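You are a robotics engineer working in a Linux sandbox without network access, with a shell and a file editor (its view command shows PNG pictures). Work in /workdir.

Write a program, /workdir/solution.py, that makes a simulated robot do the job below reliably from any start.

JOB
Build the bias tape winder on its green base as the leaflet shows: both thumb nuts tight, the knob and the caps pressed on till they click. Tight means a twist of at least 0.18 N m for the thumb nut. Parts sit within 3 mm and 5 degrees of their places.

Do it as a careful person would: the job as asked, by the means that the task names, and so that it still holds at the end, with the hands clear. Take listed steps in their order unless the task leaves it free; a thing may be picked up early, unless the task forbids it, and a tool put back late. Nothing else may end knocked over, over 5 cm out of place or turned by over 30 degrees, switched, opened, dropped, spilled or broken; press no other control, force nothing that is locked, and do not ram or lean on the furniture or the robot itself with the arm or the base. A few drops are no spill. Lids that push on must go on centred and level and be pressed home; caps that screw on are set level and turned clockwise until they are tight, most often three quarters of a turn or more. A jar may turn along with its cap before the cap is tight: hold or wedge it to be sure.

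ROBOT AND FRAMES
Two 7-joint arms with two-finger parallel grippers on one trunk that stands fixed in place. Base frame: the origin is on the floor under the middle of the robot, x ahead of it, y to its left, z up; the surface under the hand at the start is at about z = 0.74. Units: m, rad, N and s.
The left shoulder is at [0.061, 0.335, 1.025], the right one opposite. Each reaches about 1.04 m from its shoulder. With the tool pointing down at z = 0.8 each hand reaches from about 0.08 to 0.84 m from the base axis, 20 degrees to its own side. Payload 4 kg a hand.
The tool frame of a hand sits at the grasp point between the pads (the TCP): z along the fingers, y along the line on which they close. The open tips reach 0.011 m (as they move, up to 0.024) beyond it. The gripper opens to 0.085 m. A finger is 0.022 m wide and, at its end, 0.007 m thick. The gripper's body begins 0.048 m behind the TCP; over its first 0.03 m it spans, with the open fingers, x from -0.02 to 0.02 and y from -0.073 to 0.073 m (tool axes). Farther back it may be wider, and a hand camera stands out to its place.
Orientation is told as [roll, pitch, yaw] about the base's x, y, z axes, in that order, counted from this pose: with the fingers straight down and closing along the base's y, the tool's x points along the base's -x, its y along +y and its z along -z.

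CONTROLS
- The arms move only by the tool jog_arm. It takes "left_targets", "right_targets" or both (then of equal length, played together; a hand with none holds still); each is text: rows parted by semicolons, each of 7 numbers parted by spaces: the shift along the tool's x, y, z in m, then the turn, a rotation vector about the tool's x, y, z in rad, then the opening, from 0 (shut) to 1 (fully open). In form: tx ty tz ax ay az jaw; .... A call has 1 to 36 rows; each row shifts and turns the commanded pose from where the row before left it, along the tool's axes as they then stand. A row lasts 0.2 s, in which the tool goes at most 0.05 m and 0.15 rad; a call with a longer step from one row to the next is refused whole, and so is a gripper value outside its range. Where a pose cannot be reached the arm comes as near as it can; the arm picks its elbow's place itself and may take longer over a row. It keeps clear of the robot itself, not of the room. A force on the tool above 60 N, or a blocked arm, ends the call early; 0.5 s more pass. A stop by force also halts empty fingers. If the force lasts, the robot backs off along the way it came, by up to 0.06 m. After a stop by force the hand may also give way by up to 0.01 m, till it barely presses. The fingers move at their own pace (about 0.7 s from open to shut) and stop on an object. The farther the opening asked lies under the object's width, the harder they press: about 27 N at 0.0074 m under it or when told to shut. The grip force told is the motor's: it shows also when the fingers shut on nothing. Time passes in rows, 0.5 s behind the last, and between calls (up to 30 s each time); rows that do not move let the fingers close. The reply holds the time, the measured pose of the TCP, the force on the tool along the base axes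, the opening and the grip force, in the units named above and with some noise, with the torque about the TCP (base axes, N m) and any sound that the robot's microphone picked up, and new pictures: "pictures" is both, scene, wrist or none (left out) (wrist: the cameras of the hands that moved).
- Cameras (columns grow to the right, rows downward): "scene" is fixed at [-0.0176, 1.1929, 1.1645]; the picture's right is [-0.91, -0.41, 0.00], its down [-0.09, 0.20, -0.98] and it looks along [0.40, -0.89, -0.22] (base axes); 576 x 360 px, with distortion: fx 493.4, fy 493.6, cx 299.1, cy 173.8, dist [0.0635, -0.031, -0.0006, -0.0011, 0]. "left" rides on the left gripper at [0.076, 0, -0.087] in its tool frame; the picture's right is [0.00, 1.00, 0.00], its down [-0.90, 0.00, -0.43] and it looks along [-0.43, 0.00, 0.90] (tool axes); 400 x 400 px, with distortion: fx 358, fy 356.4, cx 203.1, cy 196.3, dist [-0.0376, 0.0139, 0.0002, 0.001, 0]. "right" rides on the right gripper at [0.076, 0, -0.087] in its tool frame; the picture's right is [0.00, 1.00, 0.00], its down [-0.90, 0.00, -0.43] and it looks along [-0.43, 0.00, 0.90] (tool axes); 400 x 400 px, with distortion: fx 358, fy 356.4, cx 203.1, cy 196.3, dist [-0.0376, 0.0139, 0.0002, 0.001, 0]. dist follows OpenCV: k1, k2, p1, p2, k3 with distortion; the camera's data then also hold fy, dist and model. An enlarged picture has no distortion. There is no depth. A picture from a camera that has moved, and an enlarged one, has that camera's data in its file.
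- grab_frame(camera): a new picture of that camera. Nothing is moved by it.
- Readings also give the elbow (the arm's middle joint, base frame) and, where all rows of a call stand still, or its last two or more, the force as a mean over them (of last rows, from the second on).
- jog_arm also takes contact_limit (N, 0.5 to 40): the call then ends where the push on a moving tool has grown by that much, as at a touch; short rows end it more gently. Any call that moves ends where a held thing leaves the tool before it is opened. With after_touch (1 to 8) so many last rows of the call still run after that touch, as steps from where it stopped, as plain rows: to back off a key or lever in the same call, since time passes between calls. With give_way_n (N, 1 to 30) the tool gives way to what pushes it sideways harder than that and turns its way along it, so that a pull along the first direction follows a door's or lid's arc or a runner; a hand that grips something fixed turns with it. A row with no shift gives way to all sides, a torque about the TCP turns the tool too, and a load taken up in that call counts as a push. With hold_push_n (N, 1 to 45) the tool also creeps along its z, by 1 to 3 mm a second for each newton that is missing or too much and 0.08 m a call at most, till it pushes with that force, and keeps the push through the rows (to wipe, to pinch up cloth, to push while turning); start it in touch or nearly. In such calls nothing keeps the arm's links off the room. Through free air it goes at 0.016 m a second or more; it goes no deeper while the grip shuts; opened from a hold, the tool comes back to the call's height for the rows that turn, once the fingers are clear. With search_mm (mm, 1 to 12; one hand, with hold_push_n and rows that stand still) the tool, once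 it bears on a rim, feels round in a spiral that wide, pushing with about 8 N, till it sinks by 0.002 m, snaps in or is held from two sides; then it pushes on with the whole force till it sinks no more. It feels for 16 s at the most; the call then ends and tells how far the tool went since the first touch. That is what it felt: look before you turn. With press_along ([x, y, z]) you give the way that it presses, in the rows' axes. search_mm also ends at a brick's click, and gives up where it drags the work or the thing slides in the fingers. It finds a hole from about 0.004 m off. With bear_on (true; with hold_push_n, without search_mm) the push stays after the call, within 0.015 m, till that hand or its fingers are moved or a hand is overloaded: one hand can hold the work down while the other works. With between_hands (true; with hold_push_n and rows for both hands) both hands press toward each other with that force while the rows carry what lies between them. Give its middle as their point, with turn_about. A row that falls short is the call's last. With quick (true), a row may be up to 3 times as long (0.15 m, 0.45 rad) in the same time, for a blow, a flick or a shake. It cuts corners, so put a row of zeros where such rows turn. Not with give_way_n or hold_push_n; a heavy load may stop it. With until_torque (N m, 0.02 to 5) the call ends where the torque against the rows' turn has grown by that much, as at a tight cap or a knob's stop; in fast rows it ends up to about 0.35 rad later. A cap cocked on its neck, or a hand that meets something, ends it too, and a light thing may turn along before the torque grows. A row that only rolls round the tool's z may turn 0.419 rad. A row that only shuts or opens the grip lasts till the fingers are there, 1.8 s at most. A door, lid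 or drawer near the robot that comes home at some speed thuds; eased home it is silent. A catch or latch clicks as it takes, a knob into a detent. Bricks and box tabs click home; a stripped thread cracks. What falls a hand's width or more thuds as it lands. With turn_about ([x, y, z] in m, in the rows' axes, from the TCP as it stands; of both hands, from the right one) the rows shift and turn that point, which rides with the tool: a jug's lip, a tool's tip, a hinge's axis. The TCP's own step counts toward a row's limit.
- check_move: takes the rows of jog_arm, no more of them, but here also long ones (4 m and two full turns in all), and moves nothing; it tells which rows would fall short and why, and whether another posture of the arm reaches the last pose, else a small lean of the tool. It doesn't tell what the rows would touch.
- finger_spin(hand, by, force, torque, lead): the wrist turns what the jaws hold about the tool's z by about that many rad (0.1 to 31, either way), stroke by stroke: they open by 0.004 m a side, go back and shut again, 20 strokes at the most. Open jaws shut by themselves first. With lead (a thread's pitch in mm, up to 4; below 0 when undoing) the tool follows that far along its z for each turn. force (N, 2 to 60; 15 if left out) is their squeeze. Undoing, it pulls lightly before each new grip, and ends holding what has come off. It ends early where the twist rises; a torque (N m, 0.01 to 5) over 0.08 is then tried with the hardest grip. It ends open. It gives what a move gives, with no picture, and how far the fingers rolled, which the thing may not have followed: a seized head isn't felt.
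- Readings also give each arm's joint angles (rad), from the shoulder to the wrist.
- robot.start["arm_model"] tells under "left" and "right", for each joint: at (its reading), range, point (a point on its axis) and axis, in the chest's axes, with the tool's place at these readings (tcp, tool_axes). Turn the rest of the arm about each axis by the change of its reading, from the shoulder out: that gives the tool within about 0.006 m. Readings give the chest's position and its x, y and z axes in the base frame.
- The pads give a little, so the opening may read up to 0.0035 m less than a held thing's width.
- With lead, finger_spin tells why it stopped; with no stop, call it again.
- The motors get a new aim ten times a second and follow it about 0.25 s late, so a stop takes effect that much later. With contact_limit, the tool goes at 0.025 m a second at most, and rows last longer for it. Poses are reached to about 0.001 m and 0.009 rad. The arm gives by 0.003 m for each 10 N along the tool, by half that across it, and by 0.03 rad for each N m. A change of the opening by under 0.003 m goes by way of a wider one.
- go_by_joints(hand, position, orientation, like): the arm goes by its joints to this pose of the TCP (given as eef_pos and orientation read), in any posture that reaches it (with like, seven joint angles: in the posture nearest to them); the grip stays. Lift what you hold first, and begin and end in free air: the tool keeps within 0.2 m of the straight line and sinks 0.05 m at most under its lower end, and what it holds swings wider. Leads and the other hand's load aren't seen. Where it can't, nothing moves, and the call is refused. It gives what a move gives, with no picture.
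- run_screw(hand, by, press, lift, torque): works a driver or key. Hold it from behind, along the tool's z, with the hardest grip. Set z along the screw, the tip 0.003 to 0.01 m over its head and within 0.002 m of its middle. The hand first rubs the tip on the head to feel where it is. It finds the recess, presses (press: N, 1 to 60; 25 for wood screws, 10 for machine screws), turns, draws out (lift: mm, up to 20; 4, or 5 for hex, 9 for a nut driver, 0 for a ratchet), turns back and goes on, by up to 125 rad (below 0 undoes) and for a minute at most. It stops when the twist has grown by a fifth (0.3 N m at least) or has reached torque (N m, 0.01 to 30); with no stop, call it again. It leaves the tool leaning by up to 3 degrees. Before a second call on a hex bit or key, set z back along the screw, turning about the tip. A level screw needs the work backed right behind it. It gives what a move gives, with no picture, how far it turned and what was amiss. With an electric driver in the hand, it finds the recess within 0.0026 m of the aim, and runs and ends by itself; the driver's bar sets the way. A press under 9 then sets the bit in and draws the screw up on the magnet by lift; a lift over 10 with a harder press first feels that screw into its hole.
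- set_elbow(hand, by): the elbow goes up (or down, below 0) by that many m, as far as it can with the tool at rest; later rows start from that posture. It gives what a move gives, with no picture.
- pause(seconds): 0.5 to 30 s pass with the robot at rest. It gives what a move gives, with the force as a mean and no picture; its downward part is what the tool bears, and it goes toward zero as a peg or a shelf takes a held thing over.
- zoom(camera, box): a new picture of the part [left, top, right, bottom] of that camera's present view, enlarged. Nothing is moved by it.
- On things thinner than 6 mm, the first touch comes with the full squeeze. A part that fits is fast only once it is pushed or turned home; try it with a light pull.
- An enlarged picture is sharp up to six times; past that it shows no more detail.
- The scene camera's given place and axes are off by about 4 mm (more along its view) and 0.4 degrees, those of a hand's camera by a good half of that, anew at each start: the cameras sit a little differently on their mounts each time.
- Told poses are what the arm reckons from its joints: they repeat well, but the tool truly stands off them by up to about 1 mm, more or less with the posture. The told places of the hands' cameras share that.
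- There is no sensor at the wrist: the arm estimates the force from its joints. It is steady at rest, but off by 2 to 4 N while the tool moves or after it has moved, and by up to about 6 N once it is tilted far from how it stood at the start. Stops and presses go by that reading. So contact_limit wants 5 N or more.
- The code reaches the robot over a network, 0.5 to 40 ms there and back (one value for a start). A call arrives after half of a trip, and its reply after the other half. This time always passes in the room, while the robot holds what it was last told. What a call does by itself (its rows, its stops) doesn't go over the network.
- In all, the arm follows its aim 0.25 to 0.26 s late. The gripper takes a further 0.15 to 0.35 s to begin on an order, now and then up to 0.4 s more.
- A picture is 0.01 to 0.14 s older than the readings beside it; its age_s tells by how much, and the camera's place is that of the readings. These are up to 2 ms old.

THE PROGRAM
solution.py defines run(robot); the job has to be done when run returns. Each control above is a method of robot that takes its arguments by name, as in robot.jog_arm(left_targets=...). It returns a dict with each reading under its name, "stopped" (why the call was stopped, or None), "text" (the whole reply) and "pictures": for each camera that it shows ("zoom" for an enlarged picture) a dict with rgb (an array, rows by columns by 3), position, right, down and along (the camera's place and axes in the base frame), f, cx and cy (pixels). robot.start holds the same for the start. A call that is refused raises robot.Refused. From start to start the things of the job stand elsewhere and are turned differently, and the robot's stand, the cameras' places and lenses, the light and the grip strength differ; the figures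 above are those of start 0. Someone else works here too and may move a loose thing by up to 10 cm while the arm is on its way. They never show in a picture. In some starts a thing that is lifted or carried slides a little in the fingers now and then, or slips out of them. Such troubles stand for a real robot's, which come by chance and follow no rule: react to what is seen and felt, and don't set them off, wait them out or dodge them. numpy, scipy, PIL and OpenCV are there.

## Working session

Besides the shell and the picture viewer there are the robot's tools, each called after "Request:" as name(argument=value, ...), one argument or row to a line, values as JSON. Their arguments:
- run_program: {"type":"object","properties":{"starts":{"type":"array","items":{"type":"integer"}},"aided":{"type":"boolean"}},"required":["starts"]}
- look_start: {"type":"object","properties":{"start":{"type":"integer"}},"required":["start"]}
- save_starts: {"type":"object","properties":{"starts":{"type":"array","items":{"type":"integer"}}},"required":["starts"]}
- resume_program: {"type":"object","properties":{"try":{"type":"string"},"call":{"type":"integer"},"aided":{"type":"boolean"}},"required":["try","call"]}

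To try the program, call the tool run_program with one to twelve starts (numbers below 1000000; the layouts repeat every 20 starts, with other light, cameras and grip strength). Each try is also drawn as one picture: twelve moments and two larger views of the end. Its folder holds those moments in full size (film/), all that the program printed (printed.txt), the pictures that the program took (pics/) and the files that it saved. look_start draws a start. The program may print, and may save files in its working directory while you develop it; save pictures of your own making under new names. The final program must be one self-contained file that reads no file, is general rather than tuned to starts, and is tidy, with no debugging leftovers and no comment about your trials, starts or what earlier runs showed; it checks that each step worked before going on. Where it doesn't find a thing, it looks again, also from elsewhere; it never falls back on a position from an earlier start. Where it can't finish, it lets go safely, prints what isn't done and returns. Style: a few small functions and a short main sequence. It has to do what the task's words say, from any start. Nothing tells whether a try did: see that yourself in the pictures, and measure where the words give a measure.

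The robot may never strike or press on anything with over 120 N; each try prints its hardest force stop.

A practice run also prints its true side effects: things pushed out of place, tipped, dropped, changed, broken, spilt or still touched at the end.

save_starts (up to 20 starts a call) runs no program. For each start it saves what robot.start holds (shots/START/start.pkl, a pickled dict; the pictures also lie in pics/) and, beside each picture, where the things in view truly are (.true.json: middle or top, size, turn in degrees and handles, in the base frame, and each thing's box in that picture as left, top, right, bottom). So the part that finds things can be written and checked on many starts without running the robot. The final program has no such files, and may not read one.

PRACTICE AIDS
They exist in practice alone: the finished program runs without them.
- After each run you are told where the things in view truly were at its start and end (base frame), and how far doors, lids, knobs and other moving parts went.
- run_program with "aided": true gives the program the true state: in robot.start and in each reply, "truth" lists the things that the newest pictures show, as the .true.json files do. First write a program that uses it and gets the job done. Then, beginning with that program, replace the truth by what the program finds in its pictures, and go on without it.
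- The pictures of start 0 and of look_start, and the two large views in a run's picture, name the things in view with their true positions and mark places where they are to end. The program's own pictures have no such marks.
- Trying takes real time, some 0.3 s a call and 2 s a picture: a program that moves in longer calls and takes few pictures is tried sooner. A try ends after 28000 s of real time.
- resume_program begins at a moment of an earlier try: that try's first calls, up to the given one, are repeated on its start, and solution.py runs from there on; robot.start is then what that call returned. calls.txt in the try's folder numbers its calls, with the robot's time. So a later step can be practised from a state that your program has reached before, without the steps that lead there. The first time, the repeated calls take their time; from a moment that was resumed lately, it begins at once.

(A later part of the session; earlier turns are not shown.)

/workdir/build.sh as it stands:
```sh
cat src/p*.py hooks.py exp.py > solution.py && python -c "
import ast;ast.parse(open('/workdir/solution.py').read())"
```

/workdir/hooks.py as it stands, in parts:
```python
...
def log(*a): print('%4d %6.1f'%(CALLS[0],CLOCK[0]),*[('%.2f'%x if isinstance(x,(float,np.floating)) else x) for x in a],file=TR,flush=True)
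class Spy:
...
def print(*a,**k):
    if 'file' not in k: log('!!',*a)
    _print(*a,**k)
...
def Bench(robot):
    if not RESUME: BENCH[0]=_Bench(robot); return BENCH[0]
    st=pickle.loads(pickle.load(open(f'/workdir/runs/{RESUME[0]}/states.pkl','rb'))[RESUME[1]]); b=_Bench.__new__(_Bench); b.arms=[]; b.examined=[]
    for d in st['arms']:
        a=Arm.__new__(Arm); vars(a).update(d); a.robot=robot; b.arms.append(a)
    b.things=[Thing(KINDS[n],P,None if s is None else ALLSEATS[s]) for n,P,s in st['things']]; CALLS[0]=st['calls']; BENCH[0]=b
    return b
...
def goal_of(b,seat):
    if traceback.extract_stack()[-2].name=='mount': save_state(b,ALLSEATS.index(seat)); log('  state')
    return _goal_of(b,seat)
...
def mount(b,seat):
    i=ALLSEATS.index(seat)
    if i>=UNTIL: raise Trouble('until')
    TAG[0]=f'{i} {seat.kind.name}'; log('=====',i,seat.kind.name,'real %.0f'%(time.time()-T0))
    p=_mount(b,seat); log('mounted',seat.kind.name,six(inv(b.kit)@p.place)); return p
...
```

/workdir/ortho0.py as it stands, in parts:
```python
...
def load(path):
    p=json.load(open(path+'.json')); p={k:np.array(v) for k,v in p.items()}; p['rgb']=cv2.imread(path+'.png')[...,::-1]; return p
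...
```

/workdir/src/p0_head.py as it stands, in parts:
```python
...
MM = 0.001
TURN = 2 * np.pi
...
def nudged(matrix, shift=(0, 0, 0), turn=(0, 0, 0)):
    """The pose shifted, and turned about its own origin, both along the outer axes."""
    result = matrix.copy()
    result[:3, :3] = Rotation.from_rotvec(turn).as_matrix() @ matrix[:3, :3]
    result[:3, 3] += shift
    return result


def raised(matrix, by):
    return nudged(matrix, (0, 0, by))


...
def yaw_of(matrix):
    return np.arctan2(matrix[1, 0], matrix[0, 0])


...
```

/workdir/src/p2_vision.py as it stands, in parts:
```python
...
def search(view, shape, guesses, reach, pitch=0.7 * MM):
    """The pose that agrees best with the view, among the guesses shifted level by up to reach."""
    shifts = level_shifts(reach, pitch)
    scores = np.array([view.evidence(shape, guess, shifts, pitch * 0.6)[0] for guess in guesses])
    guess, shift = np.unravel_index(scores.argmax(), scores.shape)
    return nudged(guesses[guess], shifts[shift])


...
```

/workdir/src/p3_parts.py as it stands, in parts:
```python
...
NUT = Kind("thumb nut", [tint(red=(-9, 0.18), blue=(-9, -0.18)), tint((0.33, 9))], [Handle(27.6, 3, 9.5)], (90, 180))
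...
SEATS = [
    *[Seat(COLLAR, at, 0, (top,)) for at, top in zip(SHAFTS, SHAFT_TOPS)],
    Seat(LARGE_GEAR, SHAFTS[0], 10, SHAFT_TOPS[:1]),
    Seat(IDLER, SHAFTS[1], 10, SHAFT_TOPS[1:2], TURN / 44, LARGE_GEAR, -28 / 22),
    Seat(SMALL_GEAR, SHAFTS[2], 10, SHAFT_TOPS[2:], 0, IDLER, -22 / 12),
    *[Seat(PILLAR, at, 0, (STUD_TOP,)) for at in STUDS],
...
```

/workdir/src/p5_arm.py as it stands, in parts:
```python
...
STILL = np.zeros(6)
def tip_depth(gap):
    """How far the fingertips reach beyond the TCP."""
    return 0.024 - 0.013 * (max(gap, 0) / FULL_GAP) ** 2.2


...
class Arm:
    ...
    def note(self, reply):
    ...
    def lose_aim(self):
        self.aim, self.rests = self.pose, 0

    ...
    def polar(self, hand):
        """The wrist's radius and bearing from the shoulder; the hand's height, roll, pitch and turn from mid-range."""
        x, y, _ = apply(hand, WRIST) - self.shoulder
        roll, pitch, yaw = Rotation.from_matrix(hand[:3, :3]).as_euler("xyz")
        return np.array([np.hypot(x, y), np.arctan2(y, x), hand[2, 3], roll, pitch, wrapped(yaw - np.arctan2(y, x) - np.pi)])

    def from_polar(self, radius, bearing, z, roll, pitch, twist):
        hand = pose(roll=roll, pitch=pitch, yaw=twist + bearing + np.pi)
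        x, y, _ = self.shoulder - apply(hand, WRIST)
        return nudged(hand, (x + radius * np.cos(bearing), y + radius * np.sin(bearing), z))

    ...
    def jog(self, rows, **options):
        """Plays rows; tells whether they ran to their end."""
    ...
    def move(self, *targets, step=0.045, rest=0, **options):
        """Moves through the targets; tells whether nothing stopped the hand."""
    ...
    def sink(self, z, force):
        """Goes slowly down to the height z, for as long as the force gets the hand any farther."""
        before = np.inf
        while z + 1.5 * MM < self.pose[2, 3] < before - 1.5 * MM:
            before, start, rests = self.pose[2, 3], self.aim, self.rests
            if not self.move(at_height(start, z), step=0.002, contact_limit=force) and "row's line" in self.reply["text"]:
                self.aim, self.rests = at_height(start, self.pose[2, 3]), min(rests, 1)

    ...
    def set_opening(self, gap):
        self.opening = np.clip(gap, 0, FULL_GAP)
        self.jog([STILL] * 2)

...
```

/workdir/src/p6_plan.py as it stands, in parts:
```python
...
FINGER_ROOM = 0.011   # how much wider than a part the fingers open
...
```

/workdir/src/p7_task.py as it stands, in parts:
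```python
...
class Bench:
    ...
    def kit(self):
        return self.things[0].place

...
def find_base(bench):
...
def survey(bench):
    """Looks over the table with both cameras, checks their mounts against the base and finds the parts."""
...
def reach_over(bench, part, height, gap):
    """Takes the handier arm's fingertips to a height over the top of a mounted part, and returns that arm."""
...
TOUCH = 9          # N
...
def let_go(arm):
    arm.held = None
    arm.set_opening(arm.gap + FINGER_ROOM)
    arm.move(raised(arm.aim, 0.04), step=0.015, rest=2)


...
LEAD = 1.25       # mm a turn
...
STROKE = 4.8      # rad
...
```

```bash
cd /workdir && for s in 1 4 10 13; do echo "### $s"; grep -E -B2 -A7 "!! [^t]|!! the [^w]" runs/015_start$s/trace.txt | cut -c1-230; done
```

```text
### 1
 133  293.9   fit 31 inspect r agr 0.71 d [ 0.1  0.1  0.  -0.   0.  -0.4] err [-0.6  0.6  0.5] tilt 0
 136  302.0   > jog_arm {} z 872.2 F [0.7, 0.5, 2.5] T [-0.1, 0.03, -0.02] gap 14.00 0.10 stopped in row 13 (right hand): the held thing left the tool; the commanded pose is now the measured one
 136  302.0 !! a part has slipped out of the right hand; looking for it
 152  329.0   locate 32 small gear from [422.  70. 777.] at [433.  42. 763.] tilt 109 agr [0.12 0.58 0.24] err [65.8 -7.4  7.9] tilt 110
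 167  385.5   locate 36 small gear from [368.  49. 755.] at [367.  48. 756.] tilt 110 agr [0.73 0.6  0.57] err [ 0.3 -0.6  1.2] tilt 110
 167  385.5   state
 171  419.6   fit 39 inspect l agr 0.69 d [ 0.2  0.2  0.  -0.  -0.   0. ] err [-0.1  0.4  0.5] tilt 0
 171  419.6   DETOUR left 2.71 leans [0.49 0.49] drop 0 at [382.   63.6 763.8 110.   -0.  -43.9] to [-250.  -136.1    8.7  110.     0.   180. ]
 175  441.8   fit 40 inspect l agr 0.67 d [-0.2  0.   0.1  0.1  0.1  0.3] err [-0.3  0.1  1.4] tilt 110
 180  458.1   sunk short 0.45 F [0.1 0.2 2.6] gap 23.20 24.70
### 4
  79  184.0   fit 19 inspect l agr 0.78 d [-0.1  0.   0.  -0.   0.  -1.4] err [ 0.8 -0.3 -0. ] tilt 0
  82  193.0   > jog_arm {} z 829.8 F [0.1, -0.8, 2.3] T [0.08, 0.11, -0.05] gap 9.20 0.00 stopped in row 19 (left hand): the held thing left the tool; the commanded pose is now the measured one
  82  193.0 !! a part has slipped out of the left hand; looking for it
  96  211.6   locate 20 thrust collar from [527. 247. 759.] at [523. 238. 777.] tilt 90 agr [0.05 0.51 0.19] err [  5.8 104.8  17.6] tilt 0
 111  246.2   locate 24 thrust collar from [675. 334. 750.] at [687. 344. 767.] tilt 12 agr [0.49 0.51 0.41] err [196.7 -25.9  11.9] tilt 180
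 123  272.4   locate 27 thrust collar from [489. 375. 745.] at [490. 369. 756.] tilt 0 agr [0.57 0.68 0.84] err [ 0.4 -0.6  1.4] tilt 180
 123  272.4   state
 123  272.4   plan left 1.36 leans [0. 0.] drop 30 at [490.4 369.4 751.4  -0.    0.    0.1] to [60.1  0.   0.   0.   0.  45. ]
 127  287.4   fit 30 inspect l agr 0.71 d [-0.3  0.   0.  -0.   0.  -0.8] err [-0.6  0.6  1.4] tilt 180
 131  297.8   fit 31 check_hold l agr 0.54 d [ 0.5  0.3 -0.6 -0.  -0.2  0.2] err [-0.2 -0.   1.3] tilt 179
--
 242  541.7   fit 55 inspect l agr 0.68 d [ 0.2 -0.2  0.  -0.  -0.  -0.7] err [ 1.3  0.4 -0. ] tilt 0
 245  549.1   > jog_arm {} z 835.6 F [2.6, 2.3, 0.9] T [-0.44, 0.4, -0.03] gap 17.60 0.00 stopped in row 10 (left hand): the held thing left the tool; the commanded pose is now the measured one
 245  549.1 !! a part has slipped out of the left hand; looking for it
 259  569.6   locate 56 thumb nut from [450.  39. 762.] at [453.  43. 792.] tilt 84 agr [0.19 0.06 0.19] err [41.5 62.5 44.4] tilt 0
 276  620.6   locate 60 thumb nut from [410. -19. 748.] at [411. -19. 748.] tilt 0 agr [0.68 0.72 0.72] err [-0.4 -0.   0.5] tilt 0
 276  620.6   state
 276  620.6   plan left 1.12 leans [0. 0.] drop 0 at [363.  134.4 740.    0.    0.    4.1] to [-142.6    0.    41.     0.     0.   105. ]
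 282  657.2   fit 63 inspect l agr 0.70 d [ 0.3  0.1  0.   0.   0.  -0.6] err [1.2 0.9 0. ] tilt 0
 286  665.5   fit 64 check_hold l agr 0.66 d [ 0.3  0.3  0.2  0.  -1.2 -0.4] err [0.8 0.3 0.5] tilt 1
 288  670.5   > jog_arm {'contact_limit': 9} z 828.3 F [0.5, 0.6, 0.9] T [-0.19, 0.1, 0.08] gap 27.60 33.50 stopped in row 10 (left hand): CONTACT
### 10
 117  266.3   sunk short 7.47 F [-1.   0.4  1.1] gap 23.70 34.40
 120  269.1   fit 28 inspect l agr 0.25 d [-0.1  0.  -1.1 -0.  -0.1  0.5] err [-0.6 -0.1  1.9] tilt 2
 120  269.1 !! the idler gear does not show in its place; looking for it
 136  297.2   locate 29 idler gear from [517. -93. 775.] at [517. -93. 783.] tilt 2 agr [0.59 0.68 0.67] err [-0.3 -0.2  0.3] tilt 2
 136  297.2   state
 140  324.4   fit 32 inspect r agr 0.59 d [-0.1 -0.1  0.  -0.   0.  -0. ] err [-0.2 -0.3  0.3] tilt 1
 140  324.4   plan right 0.16 leans [0.04 0.  ] drop 0 at [516.8 -92.7 772.3  -2.3  -0.7 155.8] to [   8.1    0.    10.     0.     0.  -106.4]
 144  332.6   fit 33 inspect r agr 0.68 d [ 0.3 -0.   0.  -0.  -0.   0.1] err [ 0.5 -0.3  0.4] tilt 2
 148  340.2   fit 34 check_hold r agr 0.71 d [ 0.1 -0.  -0.2 -0.  -0.2  0. ] err [0.7 0.1 0.5] tilt 0
 150  347.2   sunk short 0.31 F [ 0.9 -0.2 -0.6] gap 23.10 35.20
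--
 173  395.9   plan left 0.11 leans [0. 0.] drop 0 at [504.9 260.4 740.    0.   -0.    1.3] to [-142.6    0.     0.     0.     0.    75. ]
 177  404.9   fit 40 inspect l agr 0.07 d [-0.1 -0.3 -0.   0.   0.  -0. ] err [-27.3 -51.2   0.3] tilt 0
 177  404.9 !! the bridge pillar is not where it was; looking for it
 191  423.8   locate 41 bridge pillar from [505. 260. 756.] at [507. 276. 807.] tilt 105 agr [0.07 0.05 0.01] err [64.5 -1.3 51.5] tilt 0
 206  457.0   locate 45 bridge pillar from [441. 278. 756.] at [441. 278. 758.] tilt 0 agr [0.88 0.91 0.92] err [-0.7  0.7  1.7] tilt 0
 206  457.0   state
 206  457.0   plan left 0.18 leans [0. 0.] drop 0 at [441.4 277.7 741.2   0.    0.    1. ] to [-142.6    0.     0.     0.     0.    75. ]
 210  472.0   fit 48 inspect l agr 0.81 d [ 0.5 -0.3 -0.  -0.   0.  -0.6] err [0.7 0.4 1.7] tilt 0
 214  480.5   fit 49 check_hold l agr 0.67 d [ 1.1  0.1 -1.5 -0.   0.6  0. ] err [ 1.3  0.2 -0.6] tilt 0
 216  489.3   sunk short 0.55 F [-0.6  0.5 -0.1] gap 17.20 36.80
--
 225  506.1   fit 51 inspect r agr 0.83 d [ 0.2  0.  -0.  -0.   0.  -1.4] err [0.7 0.5 0.5] tilt 0
 228  512.9   > jog_arm {} z 819.3 F [0.7, -3.8, -1.1] T [0.17, -0.01, 0.05] gap 8.50 0.10 stopped in row 9 (right hand): the held thing left the tool; the commanded pose is now the measured one
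 228  512.9 !! a part has slipped out of the right hand; looking for it
 242  533.1   locate 52 bridge pillar from [447. -22. 771.] at [473. -17. 741.] tilt 31 agr [0.18 0.19 0.29] err [-44.  -75.  -28.5] tilt 0
 259  573.1   locate 56 bridge pillar from [382.  71. 749.] at [382.  71. 750.] tilt 90 agr [0.74 0.74 0.64] err [-0.2  0.3  0.8] tilt 90
 259  573.1   state
 259  573.1   DETOUR right 5.57 leans [0.47 1.1 ] drop 0 at [368.   80.3 749.8  90.    0.   56.9] to [-250.  -60.  -14.    0.    0.  150.]
 265  598.2   fit 59 inspect r agr 0.86 d [ 0.4  0.1 -0.2 -0.  -0.  -0. ] err [0.2 0.2 0.8] tilt 90
 270  614.2   sunk short -0.13 F [-2.1 -2.5 -5.5] gap 17.90 38.90
 287  645.7   locate 60 bridge pillar from [457. 165. 756.] at [458. 165. 758.] tilt 0 agr [0.9  0.88 0.92] err [ 0.1 -0.   1.8] tilt 180
### 13
 217  457.7   fit 49 inspect r agr 0.58 d [ 0.4  0.3  0.   0.   0.  -0.6] err [ 0.4 -0.5 -0. ] tilt 0
 220  464.7   > jog_arm {} z 825.1 F [-0.1, -0.4, 1.1] T [-0.09, -0.1, 0.06] gap 17.60 0.00 stopped in row 8 (right hand): the held thing left the tool; the commanded pose is now the measured one
 220  464.7 !! a part has slipped out of the right hand; looking for it
 236  492.0   locate 50 thumb nut from [463. 105. 762.] at [483.  93. 746.] tilt 180 agr [0.18 0.   0.16] err [43.8 54.4 -2.3] tilt 180
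 251  536.3   locate 54 thumb nut from [439.  39. 748.] at [439.  38. 749.] tilt 180 agr [0.63 0.67 0.74] err [ 0.4 -0.8  1. ] tilt 180
 251  536.3   state
 251  536.3   DETOUR left 7.48 leans [0.64 0.93] drop 3 at [439.4  38.2 757.  180.   -0.    0.4] to [ -44.3 -120.7   -0.3 -135.    90.     0. ]
 256  573.2   fit 57 inspect l agr 0.61 d [-0.1  0.   0.1 -0.7 -0.  -1. ] err [ 0.7 -0.7  0.7] tilt 180
 261  596.4   sunk short -0.32 F [ 2.   2.6 -1.3] gap 26.70 28.30
 275  621.1   locate 58 thumb nut from [402.  65. 756.] at [403.  65. 755.] tilt 90 agr [0.55 0.54 0.66] err [0.  0.1 1.2] tilt 90
--
 347  866.9   fit 69 inspect l agr 0.62 d [-0.1 -0.2  0.  -0.  -0.  -0.7] err [ 0.5  0.8 -0. ] tilt 0
 350  874.4   > jog_arm {} z 850.8 F [-0.5, -0.2, 0.6] T [-0.21, -0.03, 0.1] gap 17.20 0.00 stopped in row 13 (left hand): the held thing left the tool; the commanded pose is now the measured one
 350  874.4 !! a part has slipped out of the left hand; looking for it
 366  901.1   locate 70 thumb nut from [ 517. -126.  762.] at [ 512. -123.  777.] tilt 0 agr [0.   0.   0.04] err [ 25.1 173.   28.7] tilt 180
 381  940.1   locate 74 thumb nut from [ 487. -296.  748.] at [ 488. -296.  750.] tilt 180 agr [0.76 0.64 0.75] err [ 0.6 -0.1  1.6] tilt 180
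 381  940.1   state
 381  940.1   DETOUR left 7.00 leans [0.64 0.93] drop 3 at [ 487.6 -296.1  757.6  180.    -0.    -1.3] to [300.   -8.   -0.3 -90.   15.    0. ]
 387  973.5   fit 77 inspect l agr 0.65 d [-0.2 -0.1  0.1  0.5 -0.   0.6] err [ 0.3 -0.1  1.8] tilt 180
 392  992.0   sunk short 1.18 F [ 0.9  4.1 -0.8] gap 28.00 33.00
 409 1021.1   locate 78 thumb nut from [ 517. -285.  756.] at [ 518. -287.  754.] tilt 90 agr [0.54 0.65 0.56] err [-0.2  0.2 -0.2] tilt 90
--
 571 1422.4   plan right 1.22 leans [0. 0.] drop 0 at [ 475.5 -257.1  740.     0.    -0.     2. ] to [-67.8   0.   57.    0.    0.  120. ]
 575 1432.9   fit 110 inspect r agr 0.03 d [ 0.1  0.2 -0.   0.   0.   0. ]
 575 1432.9 !! the cap is not where it was; looking for it
 589 1454.7   locate 111 cap from [ 476. -257.  748.] at [ 462. -258.  803.] tilt 1 agr [0.04 0.02 0.01]
 604 1485.6   locate 115 cap from [ 443. -322.  748.] at [ 444. -323.  747.] tilt 0 agr [0.76 0.61 0.75]
 604 1485.6   state
 604 1485.6   plan right 1.29 leans [0. 0.] drop 0 at [ 431.7 -199.   740.    -0.     0.     3.9] to [-67.8   0.   57.    0.    0.  150. ]
 608 1502.0   fit 118 inspect r agr 0.68 d [-0.1  0.  -0.  -0.  -0.   0.3]
 612 1512.5   fit 119 check_hold r agr 0.55 d [ 0.7 -0.  -0.9 -0.  -0.8  0.2]
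 614 1516.7   sunk short 0.21 F [-1.4 -1.4  1.8] gap 22.00 29.70
```

```bash
cd /workdir && cat > t21.py <<'E'
import pickle,cv2,numpy as np
L=pickle.load(open('runs/015_start2/log.pkl','rb'))
ims=[cv2.resize(L[i]['rgb'],(500,500)) for i in (43,44,45,46,47,48)]
cv2.imwrite('v/nut2.png',np.vstack([np.hstack(ims[:3]),np.hstack(ims[3:])])[...,::-1])
for i in (43,44,45,46,47,48): print([t for t in L[i]['truth'] if 'nut' in t['name']])
E
python t21.py; tail -40 runs/015_start2/calls.txt | cut -c1-200
```

```text
[{'name': 'thumb nut', 'centre': [0.447, -0.037, 0.748], 'size': [0.028, 0.028, 0.016], 'yaw': 83.0, 'tilt': 0, 'foot_top_z': [0.74, 0.756]}, {'name': 'thumb nut', 'centre': [0.521, -0.18, 0.748], 'size': [0.028, 0.028, 0.016], 'yaw': -165.0, 'tilt': 0, 'foot_top_z': [0.74, 0.756]}]
[{'name': 'thumb nut', 'centre': [0.568, 0.208, 0.831], 'size': [0.028, 0.028, 0.016], 'yaw': 127.0, 'tilt': 0, 'foot_top_z': [0.823, 0.839]}, {'name': 'thumb nut', 'centre': [0.521, -0.18, 0.748], 'size': [0.028, 0.028, 0.016], 'yaw': -165.0, 'tilt': 0, 'foot_top_z': [0.74, 0.756]}]
[{'name': 'thumb nut', 'centre': [0.567, 0.208, 0.81], 'size': [0.028, 0.028, 0.016], 'yaw': 131.0, 'tilt': 0, 'foot_top_z': [0.802, 0.818]}, {'name': 'thumb nut', 'centre': [0.521, -0.18, 0.748], 'size': [0.028, 0.028, 0.016], 'yaw': -165.0, 'tilt': 0, 'foot_top_z': [0.74, 0.756]}]
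[{'name': 'thumb nut', 'centre': [0.567, 0.208, 0.803], 'size': [0.028, 0.028, 0.016], 'yaw': 106.0, 'tilt': 0, 'foot_top_z': [0.795, 0.811]}, {'name': 'thumb nut', 'centre': [0.521, -0.18, 0.748], 'size': [0.028, 0.028, 0.016], 'yaw': -165.0, 'tilt': 0, 'foot_top_z': [0.74, 0.756]}]
[{'name': 'thumb nut', 'centre': [0.567, 0.208, 0.803], 'size': [0.028, 0.028, 0.016], 'yaw': 103.0, 'tilt': 0, 'foot_top_z': [0.795, 0.811]}, {'name': 'thumb nut', 'centre': [0.521, -0.18, 0.748], 'size': [0.028, 0.028, 0.016], 'yaw': -165.0, 'tilt': 0, 'foot_top_z': [0.74, 0.756]}]
[{'name': 'thumb nut', 'centre': [0.567, 0.208, 0.803], 'size': [0.028, 0.028, 0.016], 'yaw': 101.0, 'tilt': 0, 'foot_top_z': [0.795, 0.811]}, {'name': 'thumb nut', 'centre': [0.521, -0.18, 0.748], 'size': [0.028, 0.028, 0.016], 'yaw': -165.0, 'tilt': 0, 'foot_top_z': [0.74, 0.756]}]
216 523.1 s jog_arm
217 528.1 s jog_arm
218 533.1 s jog_arm
219 557.5 s finger_spin
220 583.2 s finger_spin
221 625.5 s finger_spin
222 626.8 s jog_arm
223 628.3 s jog_arm
224 628.3 s zoom
225 630.0 s jog_arm
226 633.0 s jog_arm
227 634.5 s jog_arm
228 641.0 s jog_arm
229 643.7 s jog_arm
230 671.8 s finger_spin
231 697.5 s finger_spin
232 750.5 s finger_spin
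233 752.0 s jog_arm
234 753.5 s jog_arm
235 753.5 s zoom
236 755.2 s jog_arm
237 758.1 s jog_arm
238 759.6 s jog_arm
239 766.1 s jog_arm
240 768.8 s jog_arm
241 773.8 s jog_arm
242 779.1 s jog_arm
243 783.6 s jog_arm
244 788.3 s jog_arm
245 822.8 s finger_spin
246 857.5 s finger_spin
247 921.8 s finger_spin
248 923.1 s jog_arm
249 924.7 s jog_arm
250 924.7 s zoom
251 926.2 s jog_arm
252 928.8 s jog_arm
253 929.9 s jog_arm
254 930.6 s jog_arm
255 931.7 s jog_arm
```

View /workdir/v/nut2.png

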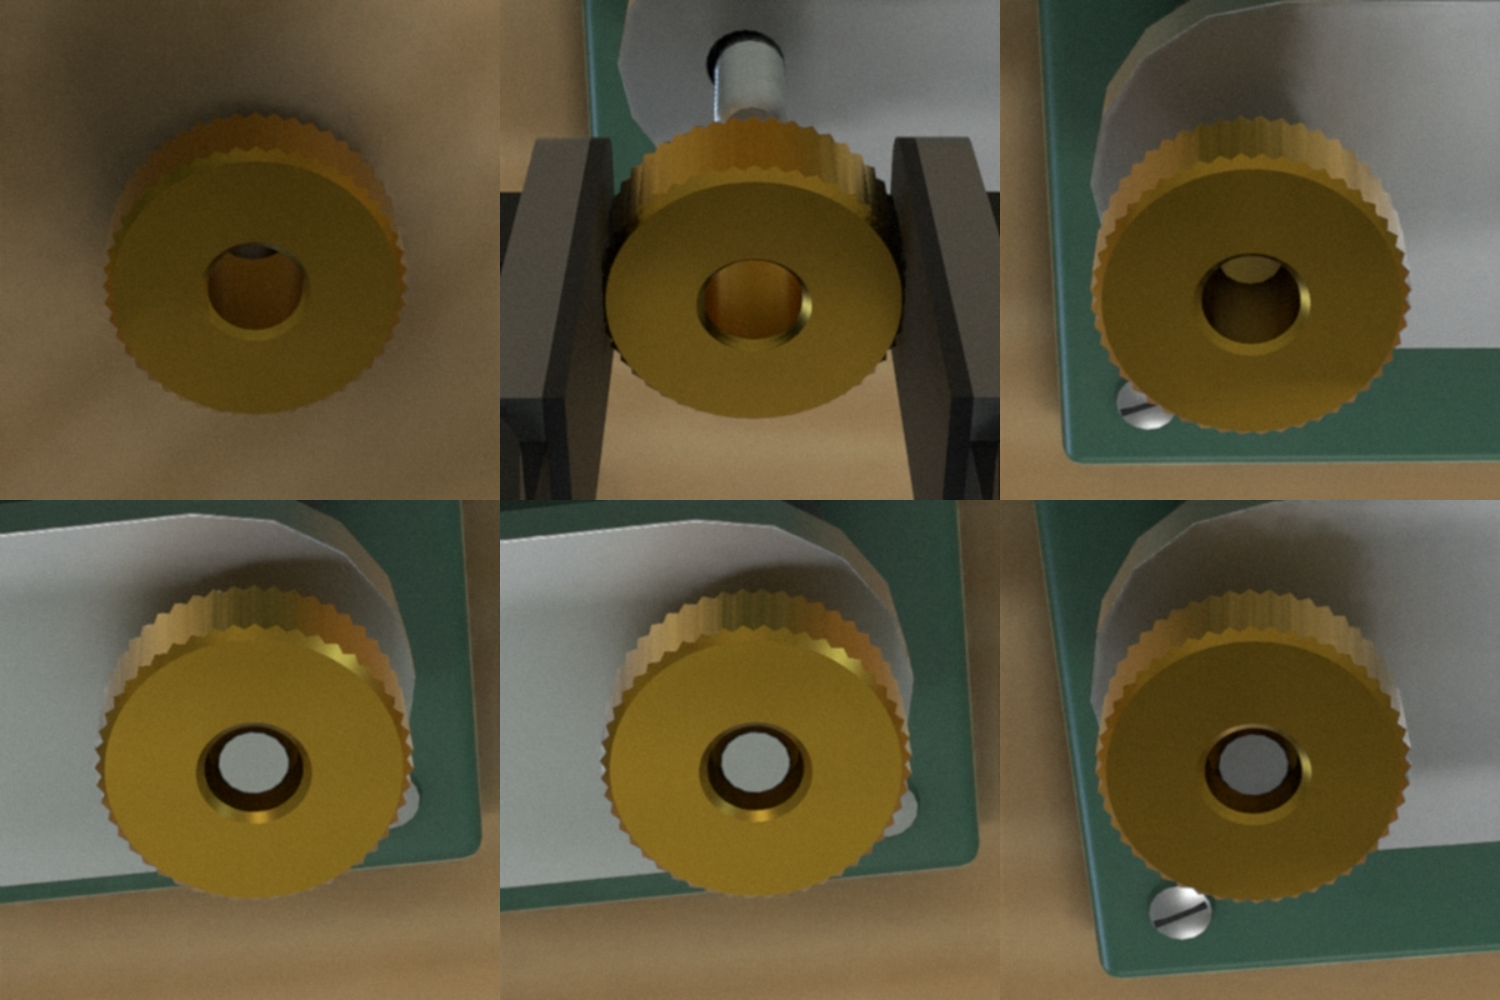

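```bash
cd /workdir && cat > exp.py <<'E'
def run(robot):
    robot=Spy(robot)
    try:
        bench=Bench(robot); find_base(bench); survey(bench)
        for seat in SEATS[6:9]: mount(bench,seat)
        for k,seat in enumerate(SEATS[9:11]):
            nut=mount(bench,seat); W=NUT.handles[0].width*MM
            arm=reach_over(bench,nut,0.015,W+FINGER_ROOM); S=arm.kit@goal_of(bench,nut.seat)
            def st(tag):
                t=min([t for t in TRUTH[0] if 'nut' in t['name']],key=lambda t:norm(t['centre']-S[:3,3]))
                log('  N',tag,'hand %.0f'%np.degrees(yaw_of(arm.pose)),'nut',t['yaw'],t['centre'][2]*1e3,'Tz',arm.reply[arm.name+'_torque'][2],'F',arm.force,'gap',arm.gap*1e3,arm.reply[arm.name+'_finger_force'])
            way=(nut.place-S)[2,3]
            hand=nudged(arm.aim,(S-arm.aim)[:3,3]+(0,0,way+6*MM+tip_depth(W))); hand=arm.from_polar(*arm.polar(hand)[:5],STROKE/2)
            arm.move(raised(hand,0.02),rest=2); arm.sink(hand[2,3],TOUCH)
            d=LEAD*MM*STROKE/TURN; n=round(way/d)
            for i in range(n+2):
                for arm.opening,row in ((W-1.5*MM,(0,0,d*(i<n-1),0,0,STROKE)),(W+8*MM,(0,0,0,0,0,-STROKE))):
                    arm.jog([STILL]+[np.array(row)/12]*12); st('stroke')
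            def turn(a,n=1,**k): return arm.jog([np.array((0,0,0,0,0,a))]*n+[STILL]*4,**k)
            for i in range(3): turn(0.06); st('free')
            log(arm.reply['text'][:900])
            for sq in ((2.5,4,6,10) if k==0 else (30,)):
                arm.set_opening(W-sq*MM); st('shut %s'%sq)
                for i in range(8 if k==0 else 30): turn(0.08 if k==0 else 0.05); st('sq %s'%sq)
                arm.set_opening(W+8*MM); st('open')
            turn(-0.4,4)
            r=arm.note(robot.finger_spin(hand=arm.name,by=2,force=60,torque=0.2+0.05*k)); arm.lose_aim(); st('spun')
            r=arm.note(robot.finger_spin(hand=arm.name,by=2,force=60)); arm.lose_aim(); st('spun')
            arm.opening=W+8*MM
            for i in range(2): turn(-0.05); st('freeback')
            arm.set_opening(0); st('shut')
            for i in range(16): turn(-0.05); st('undo')
            arm.lose_aim(); let_go(arm); nut.place=S
    except Exception: log(traceback.format_exc()); print(traceback.format_exc()[-600:])
E
sh build.sh
```

```text
(no output)
```

Request:
run_program(
  starts=[2,8],
  aided=true,
)

```text
start 2: the program ran to its end; ended at 689 s after 317 calls; force stops 0; side effects: none; picture: runs/016_start2/film.png
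truly, at the start (base frame, m): thrust collar middle [0.4, 0.09, 0.745], turned 52.0 degrees; thrust collar middle [0.478, 0.33, 0.745], turned -95.0 degrees; thrust collar middle [0.406, 0.453, 0.745], turned -145.0 degrees; large gear middle [0.613, 0.286, 0.762], turned -160.0 degrees; idler gear middle [0.827, 0.445, 0.751], turned 113.0 degrees; small gear middle [0.449, 0.396, 0.762], turned 11.0 degrees; bridge pillar middle [0.598, 0.43, 0.756], turned 59.0 degrees; bridge pillar middle [0.581, 0.366, 0.756], turned 87.0 degrees; bridge plate middle [0.709, 0.121, 0.744], turned -91.0 degrees; crank arm middle [0.403, 0.249, 0.756], turned 1.0 degrees; lower reel flange middle [0.401, -0.273, 0.748], turned -121.0 degrees; reel core middle [0.539, -0.326, 0.752], turned -95.0 degrees; upper reel flange middle [0.727, -0.193, 0.748], turned -1.0 degrees; guide roller middle [0.632, -0.3, 0.756], turned 52.0 degrees; thumb nut middle [0.447, -0.037, 0.748], turned 83.0 degrees; thumb nut middle [0.521, -0.18, 0.748], turned -165.0 degrees
truly, at the end (base frame, m): thrust collar middle [0.4, 0.09, 0.745], turned 52.0 degrees; thrust collar middle [0.478, 0.33, 0.745], turned -95.0 degrees; thrust collar middle [0.406, 0.453, 0.745], turned -145.0 degrees; large gear middle [0.613, 0.286, 0.762], turned -160.0 degrees; idler gear middle [0.827, 0.445, 0.751], turned 113.0 degrees; small gear middle [0.449, 0.396, 0.762], turned 11.0 degrees; bridge pillar middle [0.567, 0.208, 0.77], turned 44.0 degrees; bridge pillar middle [0.567, -0.077, 0.77], turned 46.0 degrees; bridge plate middle [0.567, 0.065, 0.791], turned -90.0 degrees; crank arm middle [0.403, 0.249, 0.756], turned 1.0 degrees; lower reel flange middle [0.401, -0.273, 0.748], turned -121.0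 degrees; reel core middle [0.539, -0.326, 0.752], turned -95.0 degrees; upper reel flange middle [0.727, -0.193, 0.748], turned -1.0 degrees; guide roller middle [0.632, -0.3, 0.756], turned 52.0 degrees; thumb nut middle [0.567, 0.208, 0.806], turned -46.0 degrees; thumb nut middle [0.567, -0.077, 0.803], turned -125.0 degrees

start 8: the program ran to its end; ended at 751 s after 304 calls; force stops 0; side effects: none; picture: runs/016_start8/film.png
truly, at the start (base frame, m): thrust collar middle [0.74, 0.428, 0.745], turned 149.0 degrees; thrust collar middle [0.489, 0.366, 0.745], turned 44.0 degrees; thrust collar middle [0.728, 0.089, 0.745], turned -4.0 degrees; large gear middle [0.483, 0.282, 0.762], turned 85.0 degrees; idler gear middle [0.833, 0.305, 0.751], turned 47.0 degrees; small gear middle [0.579, 0.31, 0.762], turned -53.0 degrees; bridge pillar middle [0.537, 0.443, 0.756], turned 178.0 degrees; bridge pillar middle [0.679, 0.267, 0.756], turned -50.0 degrees; bridge plate middle [0.667, 0.002, 0.744], turned -94.0 degrees; crank arm middle [0.432, -0.051, 0.756], turned -149.0 degrees; lower reel flange middle [0.493, -0.362, 0.748], turned 13.0 degrees; reel core middle [0.815, -0.355, 0.752], turned -63.0 degrees; upper reel flange middle [0.76, -0.164, 0.748], turned 92.0 degrees; guide roller middle [0.69, -0.251, 0.756], turned 39.0 degrees; thumb nut middle [0.648, 0.388, 0.748], turned 160.0 degrees; thumb nut middle [0.432, 0.12, 0.748], turned 63.0 degrees
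truly, at the end (base frame, m): thrust collar middle [0.74, 0.428, 0.745], turned 149.0 degrees; thrust collar middle [0.489, 0.366, 0.745], turned 44.0 degrees; thrust collar middle [0.728, 0.089, 0.745], turned -4.0 degrees; large gear middle [0.483, 0.282, 0.762], turned 85.0 degrees; idler gear middle [0.833, 0.305, 0.751], turned 47.0 degrees; small gear middle [0.579, 0.31, 0.762], turned -53.0 degrees; bridge pillar middle [0.567, -0.127, 0.77], turned 163.0 degrees; bridge pillar middle [0.567, 0.158, 0.77], turned -60.0 degrees; bridge plate middle [0.567, 0.016, 0.791], turned -90.0 degrees; crank arm middle [0.432, -0.051, 0.756], turned -149.0 degrees; lower reel flange middle [0.493, -0.362, 0.748], turned 13.0 degrees; reel core middle [0.815, -0.355, 0.752], turned -63.0 degrees; upper reel flange middle [0.76, -0.164, 0.748], turned 92.0 degrees; guide roller middle [0.69, -0.251, 0.756], turned 39.0 degrees; thumb nut middle [0.567, 0.158, 0.803], turned 161.0 degrees; thumb nut middle [0.567, -0.127, 0.803], turned 36.0 degrees
```

```bash
cd /workdir && cat > t22.py <<'E'
import sys,re
for r in sys.argv[1:]:
    print('###',r); last=None
    for l in open(f'runs/{r}/trace.txt'):
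        m=re.search(r' N (.*) hand (\S+) nut (\S+) (\S+) Tz (\S+) F (\[.*\]) gap (\S+) (\S+)',l)
        if m:
            if m[1]!=last: print('\n',m[1],'z',m[4][:3],'grip',m[8],':',end=' ')
            last=m[1]; print(f'{float(m[3]):.0f}/{float(m[5]):.2f}',end=' ')
        elif 'finger_spin' in l or 'heard' in l or '=====' in l: print('\n',re.sub(r'F \[.*gap','',l.strip())[:300],end=''); last=None
    print()
E
python t22.py 016_start2 016_start8; grep -A22 "N free " runs/016_start2/trace.txt | sed -n 4,22p | cut -c1-200
```

```text
### 016_start2

 46   81.3 ===== 6 bridge pillar real 116
 68  150.1 ===== 7 bridge pillar real 192
 92  194.9 ===== 8 bridge plate real 258
 108  225.5 ===== 9 thumb nut real 306
 stroke z 810 grip 3.60 : -137/-0.08 -137/-0.08 97/0.12 97/0.22 82/0.06 82/-0.02 8/0.02 8/0.12 -6/0.06 -6/0.13 150/0.05 150/0.08 111/0.04 111/-0.02 -4/0.15 -4/-0.07 -82/-0.09 -81/-0.07 -87/0.14 -87/0.03 
 free z 807 grip 0.00 : -87/0.12 -87/0.08 -87/-0.03 
 shut 2.5 z 807 grip 4.40 : -87/-0.03 
 sq 2.5 z 807 grip 5.80 : -88/0.00 -89/-0.02 -94/-0.03 -98/0.00 -102/0.01 -107/0.12 -111/0.05 -116/0.03 
 open z 807 grip 0.10 : -116/-0.01 
 shut 4 z 807 grip 7.80 : -116/0.01 
 sq 4 z 807 grip 7.90 : -120/0.09 -125/0.01 -129/0.19 -134/0.20 -138/0.14 -143/0.01 -147/0.00 -152/0.01 
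 open z 807 grip 0.00 : -152/0.02 
 shut 6 z 807 grip 12.80 : -152/0.05 
 sq 6 z 807 grip 12.60 : -156/0.02 -161/-0.03 -166/0.02 -170/0.01 -175/0.09 -180/0.07 176/0.15 171/0.08 
 open z 807 grip 0.00 : 171/0.01 
 shut 10 z 807 grip 18.30 : 171/0.03 
 sq 10 z 807 grip 18.30 : 167/0.05 162/-0.01 158/0.11 153/0.10 149/0.00 144/-0.05 139/0.01 135/-0.02 
 open z 807 grip 0.10 : 135/0.03 
 192  406.2   > finger_spin {'hand': 'left', 'by': 2, 'force': 60, 'torque': 0.2} z 820.5  41.30 0.00 fingers rolled: 2.007 | strokes: 2
 spun z 806 grip 0.00 : 21/0.11 
 193  414.4   > finger_spin {'hand': 'left', 'by': 2, 'force': 60} z 820.4  41.30 0.00 fingers rolled: 2.007 | strokes: 2
 spun z 806 grip 0.00 : -94/0.03 
 freeback z 806 grip 0.00 : -94/-0.02 -94/-0.05 
 shut z 806 grip 21.30 : -94/-0.03 
 undo z 806 grip 21.00 : -91/-0.03 -88/-0.13 -85/-0.02 -83/-0.09 -79/-0.03 -77/-0.16 -74/-0.12 -71/-0.03 -68/0.00 -65/0.01 -62/-0.15 -59/-0.10 -56/-0.09 -53/-0.04 -50/-0.01 -47/-0.02 
 214  445.7 ===== 10 thumb nut real 549
 stroke z 810 grip 3.30 : -48/-0.05 -48/-0.04 62/-0.08 62/-0.31 155/-0.13 155/-0.05 -123/-0.11 -123/-0.11 0/-0.04 0/-0.12 91/-0.16 91/-0.14 -151/-0.24 -151/-0.21 136/-0.13 136/-0.20 126/-0.15 126/-0.15 96/-0.16 96/-0.30 61/-0.22 61/-0.18 
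 free z 804 grip 0.00 : 61/-0.17 61/-0.04 61/-0.01 
 shut 30 z 804 grip 21.20 : 61/-0.06 
 sq 30 z 804 grip 20.70 : 59/-0.05 56/-0.06 53/-0.10 50/-0.14 48/-0.25 45/-0.17 42/0.01 39/0.09 37/-0.09 34/-0.19 31/-0.14 29/-0.11 26/-0.19 23/-0.14 21/-0.22 18/-0.10 15/-0.11 13/-0.14 10/-0.15 7/-0.07 5/-0.01 2/-0.06 0/-0.11 -3/-0.12 -5/-0.17 -7/-0.06 -10/-0.10 -11/-0.18 -12/-0.09 -15/-0.12 
 open z 803 grip 0.00 : -15/-0.16 
 295  641.7   > finger_spin {'hand': 'right', 'by': 2, 'force': 60, 'torque': 0.25} z 818.9  41.30 0.10 fingers rolled: 2.007 | strokes: 2
 spun z 803 grip 0.10 : -128/-0.09 
 296  657.2   > finger_spin {'hand': 'right', 'by': 2, 'force': 60} z 818.8  41.30 0.10 fingers rolled: 0.96 | strokes: 2 | stopped: it turns too hard, or the strokes slip, at about 0.23 N m
 spun z 803 grip 0.10 : -171/-0.02 
 freeback z 803 grip 0.10 : -171/-0.01 -171/-0.16 
 shut z 803 grip 20.30 : -171/-0.15 
 undo z 803 grip 21.20 : -168/-0.01 -165/-0.17 -162/-0.19 -159/-0.20 -157/-0.02 -154/-0.16 -151/-0.28 -148/0.01 -145/-0.12 -142/-0.23 -139/-0.17 -137/-0.07 -133/-0.05 -131/0.06 -128/-0.29 -125/-0.05 
### 016_start8

 46   79.3 ===== 6 bridge pillar real 117
 61  137.6 ===== 7 bridge pillar real 172
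 74  168.5 ===== 8 bridge plate real 215
 90  197.4 ===== 9 thumb nut real 257
 stroke z 809 grip 8.30 : -132/0.12 -132/-0.06 -48/0.12 -48/0.00 42/0.08 42/-0.06 131/0.02 131/-0.15 -138/0.00 -138/-0.08 -48/-0.01 -48/-0.16 42/-0.05 41/0.09 139/-0.11 139/-0.03 124/0.11 124/0.03 124/0.00 124/0.09 123/0.03 123/-0.10 
 free z 803 grip 0.00 : 123/0.09 123/0.13 123/0.23 
 shut 2.5 z 803 grip 11.30 : 123/0.08 
 sq 2.5 z 803 grip 11.20 : 123/0.17 123/0.07 123/-0.03 123/0.06 123/0.12 123/0.15 123/0.18 123/0.05 
 open z 803 grip 0.10 : 123/0.05 
 shut 4 z 803 grip 19.30 : 123/0.14 
 sq 4 z 803 grip 19.00 : 123/0.13 123/-0.27 123/0.06 122/0.15 122/0.19 122/-0.05 122/0.04 122/-0.11 
 open z 803 grip 0.00 : 122/0.04 
 shut 6 z 803 grip 24.00 : 122/-0.07 
 sq 6 z 803 grip 23.20 : 122/0.08 121/0.05 120/0.12 120/0.15 120/0.10 120/0.16 120/0.06 120/0.14 
 open z 803 grip 0.00 : 120/-0.10 
 shut 10 z 803 grip 35.90 : 120/0.06 
 sq 10 z 803 grip 36.30 : 119/0.08 116/0.46 115/0.45 115/0.04 115/-0.09 115/-0.06 115/-0.12 115/-0.15 
 open z 803 grip 0.10 : 115/-0.05 
 176  432.2   > finger_spin {'hand': 'left', 'by': 2, 'force': 60, 'torque': 0.2} z 821.7  41.10 0.00 fingers rolled: 0.035 | strokes: 2 | stopped: the twist at the wrist rose to the torque asked for
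 spun z 803 grip 0.00 : 115/0.02 
 177  444.7   > finger_spin {'hand': 'left', 'by': 2, 'force': 60} z 821.0  40.80 0.00 fingers rolled: 0.017 | strokes: 2 | stopped: it turns too hard, or the strokes slip, at about 0.62 N m
 spun z 803 grip 0.00 : 115/-0.03 
 freeback z 803 grip 0.10 : 115/-0.02 115/-0.01 
 shut z 803 grip 40.60 : 115/0.12 
 undo z 803 grip 40.60 : 117/-0.17 120/-0.34 123/-0.20 126/0.01 129/-0.18 132/-0.22 135/-0.03 138/0.21 141/-0.09 144/0.06 147/0.06 150/-0.13 152/0.02 156/-0.19 158/0.05 161/0.00 
 198  476.7 ===== 10 thumb nut real 658
 stroke z 809 grip 5.90 : 120/-0.17 120/-0.01 -156/0.04 -156/0.08 -67/-0.12 -68/0.14 23/0.07 23/0.06 113/0.08 111/-0.10 -157/-0.10 -157/-0.10 -68/0.12 -68/0.17 25/-0.09 25/-0.07 15/0.05 15/-0.04 12/-0.06 12/0.06 
 free z 803 grip 0.00 : 12/0.03 12/-0.09 12/-0.22 
 shut 30 z 803 grip 40.70 : 12/-0.33 
 sq 30 z 803 grip 40.70 : 12/0.05 10/0.07 8/0.07 6/0.44 5/0.38 4/0.08 3/0.30 3/0.16 3/0.10 3/0.09 3/-0.02 3/0.13 3/-0.05 3/0.07 3/0.11 2/0.18 2/0.35 2/0.34 1/0.30 1/0.13 1/-0.07 1/-0.04 1/-0.05 1/-0.19 1/0.13 1/0.27 1/0.24 0/0.05 0/0.08 0/0.18 
 open z 803 grip 0.10 : 0/-0.05 
 282  706.0   > finger_spin {'hand': 'right', 'by': 2, 'force': 60, 'torque': 0.25} z 822.8  42.10 0.10 fingers rolled: 0.017 | strokes: 2 | stopped: the twist at the wrist rose to the torque asked for
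 spun z 803 grip 0.10 : 0/0.00 
 283  719.1   > finger_spin {'hand': 'right', 'by': 2, 'force': 60} z 822.6  42.10 0.00 fingers rolled: 0.017 | strokes: 2 | stopped: it turns too hard, or the strokes slip, at about 0.43 N m
 spun z 803 grip 0.00 : 0/-0.09 
 freeback z 803 grip 0.00 : 0/-0.01 0/-0.01 
 shut z 803 grip 40.80 : 0/0.03 
 undo z 803 grip 40.70 : 0/-0.05 0/-0.01 1/-0.23 1/-0.37 4/-0.15 6/-0.22 9/-0.11 12/-0.34 15/-0.09 18/-0.36 21/-0.13 24/-0.01 27/-0.14 30/-0.13 33/-0.02 36/-0.04 
 150  334.8 clock: 334.8
left_eef_pos: [0.5656, 0.2082, 0.8194]
left_orientation: [-0.007, 0.012, 0.45]
left_force: [-0.1, 0.6, 0.2]
left_mean force: [-0.03, 0.51, 0.19]
left_torque: [-0.13, 0.14, -0.03]
left_finger_gap: 0.0358
left_finger_force: 0.0
left_joint angles: [0.899, 1.408, 1.73, 1.574, -1.41, 1.742, -2.892]
left_elbow: [0.3289, 0.0119, 1.0858]
right_eef_pos: [0.4183, -0.5545, 1.0299]
right_orientation: [0.0, 0.002, 2.59]
right_force: [-0.2, 0.4, -0.3]
right_mean force: [-0.24, 0.22, -0.15]
right_torque: [0.16, -0.04, 0.02]
right_finger_gap: 0.0851
right_finger_force: 0.1
right_joint angles: [-0.487, 0.288, 0.103, 1.569, -0.03, 1.283, 0.042]
right_elbow: [0.164, -0.391, 1.428]
```

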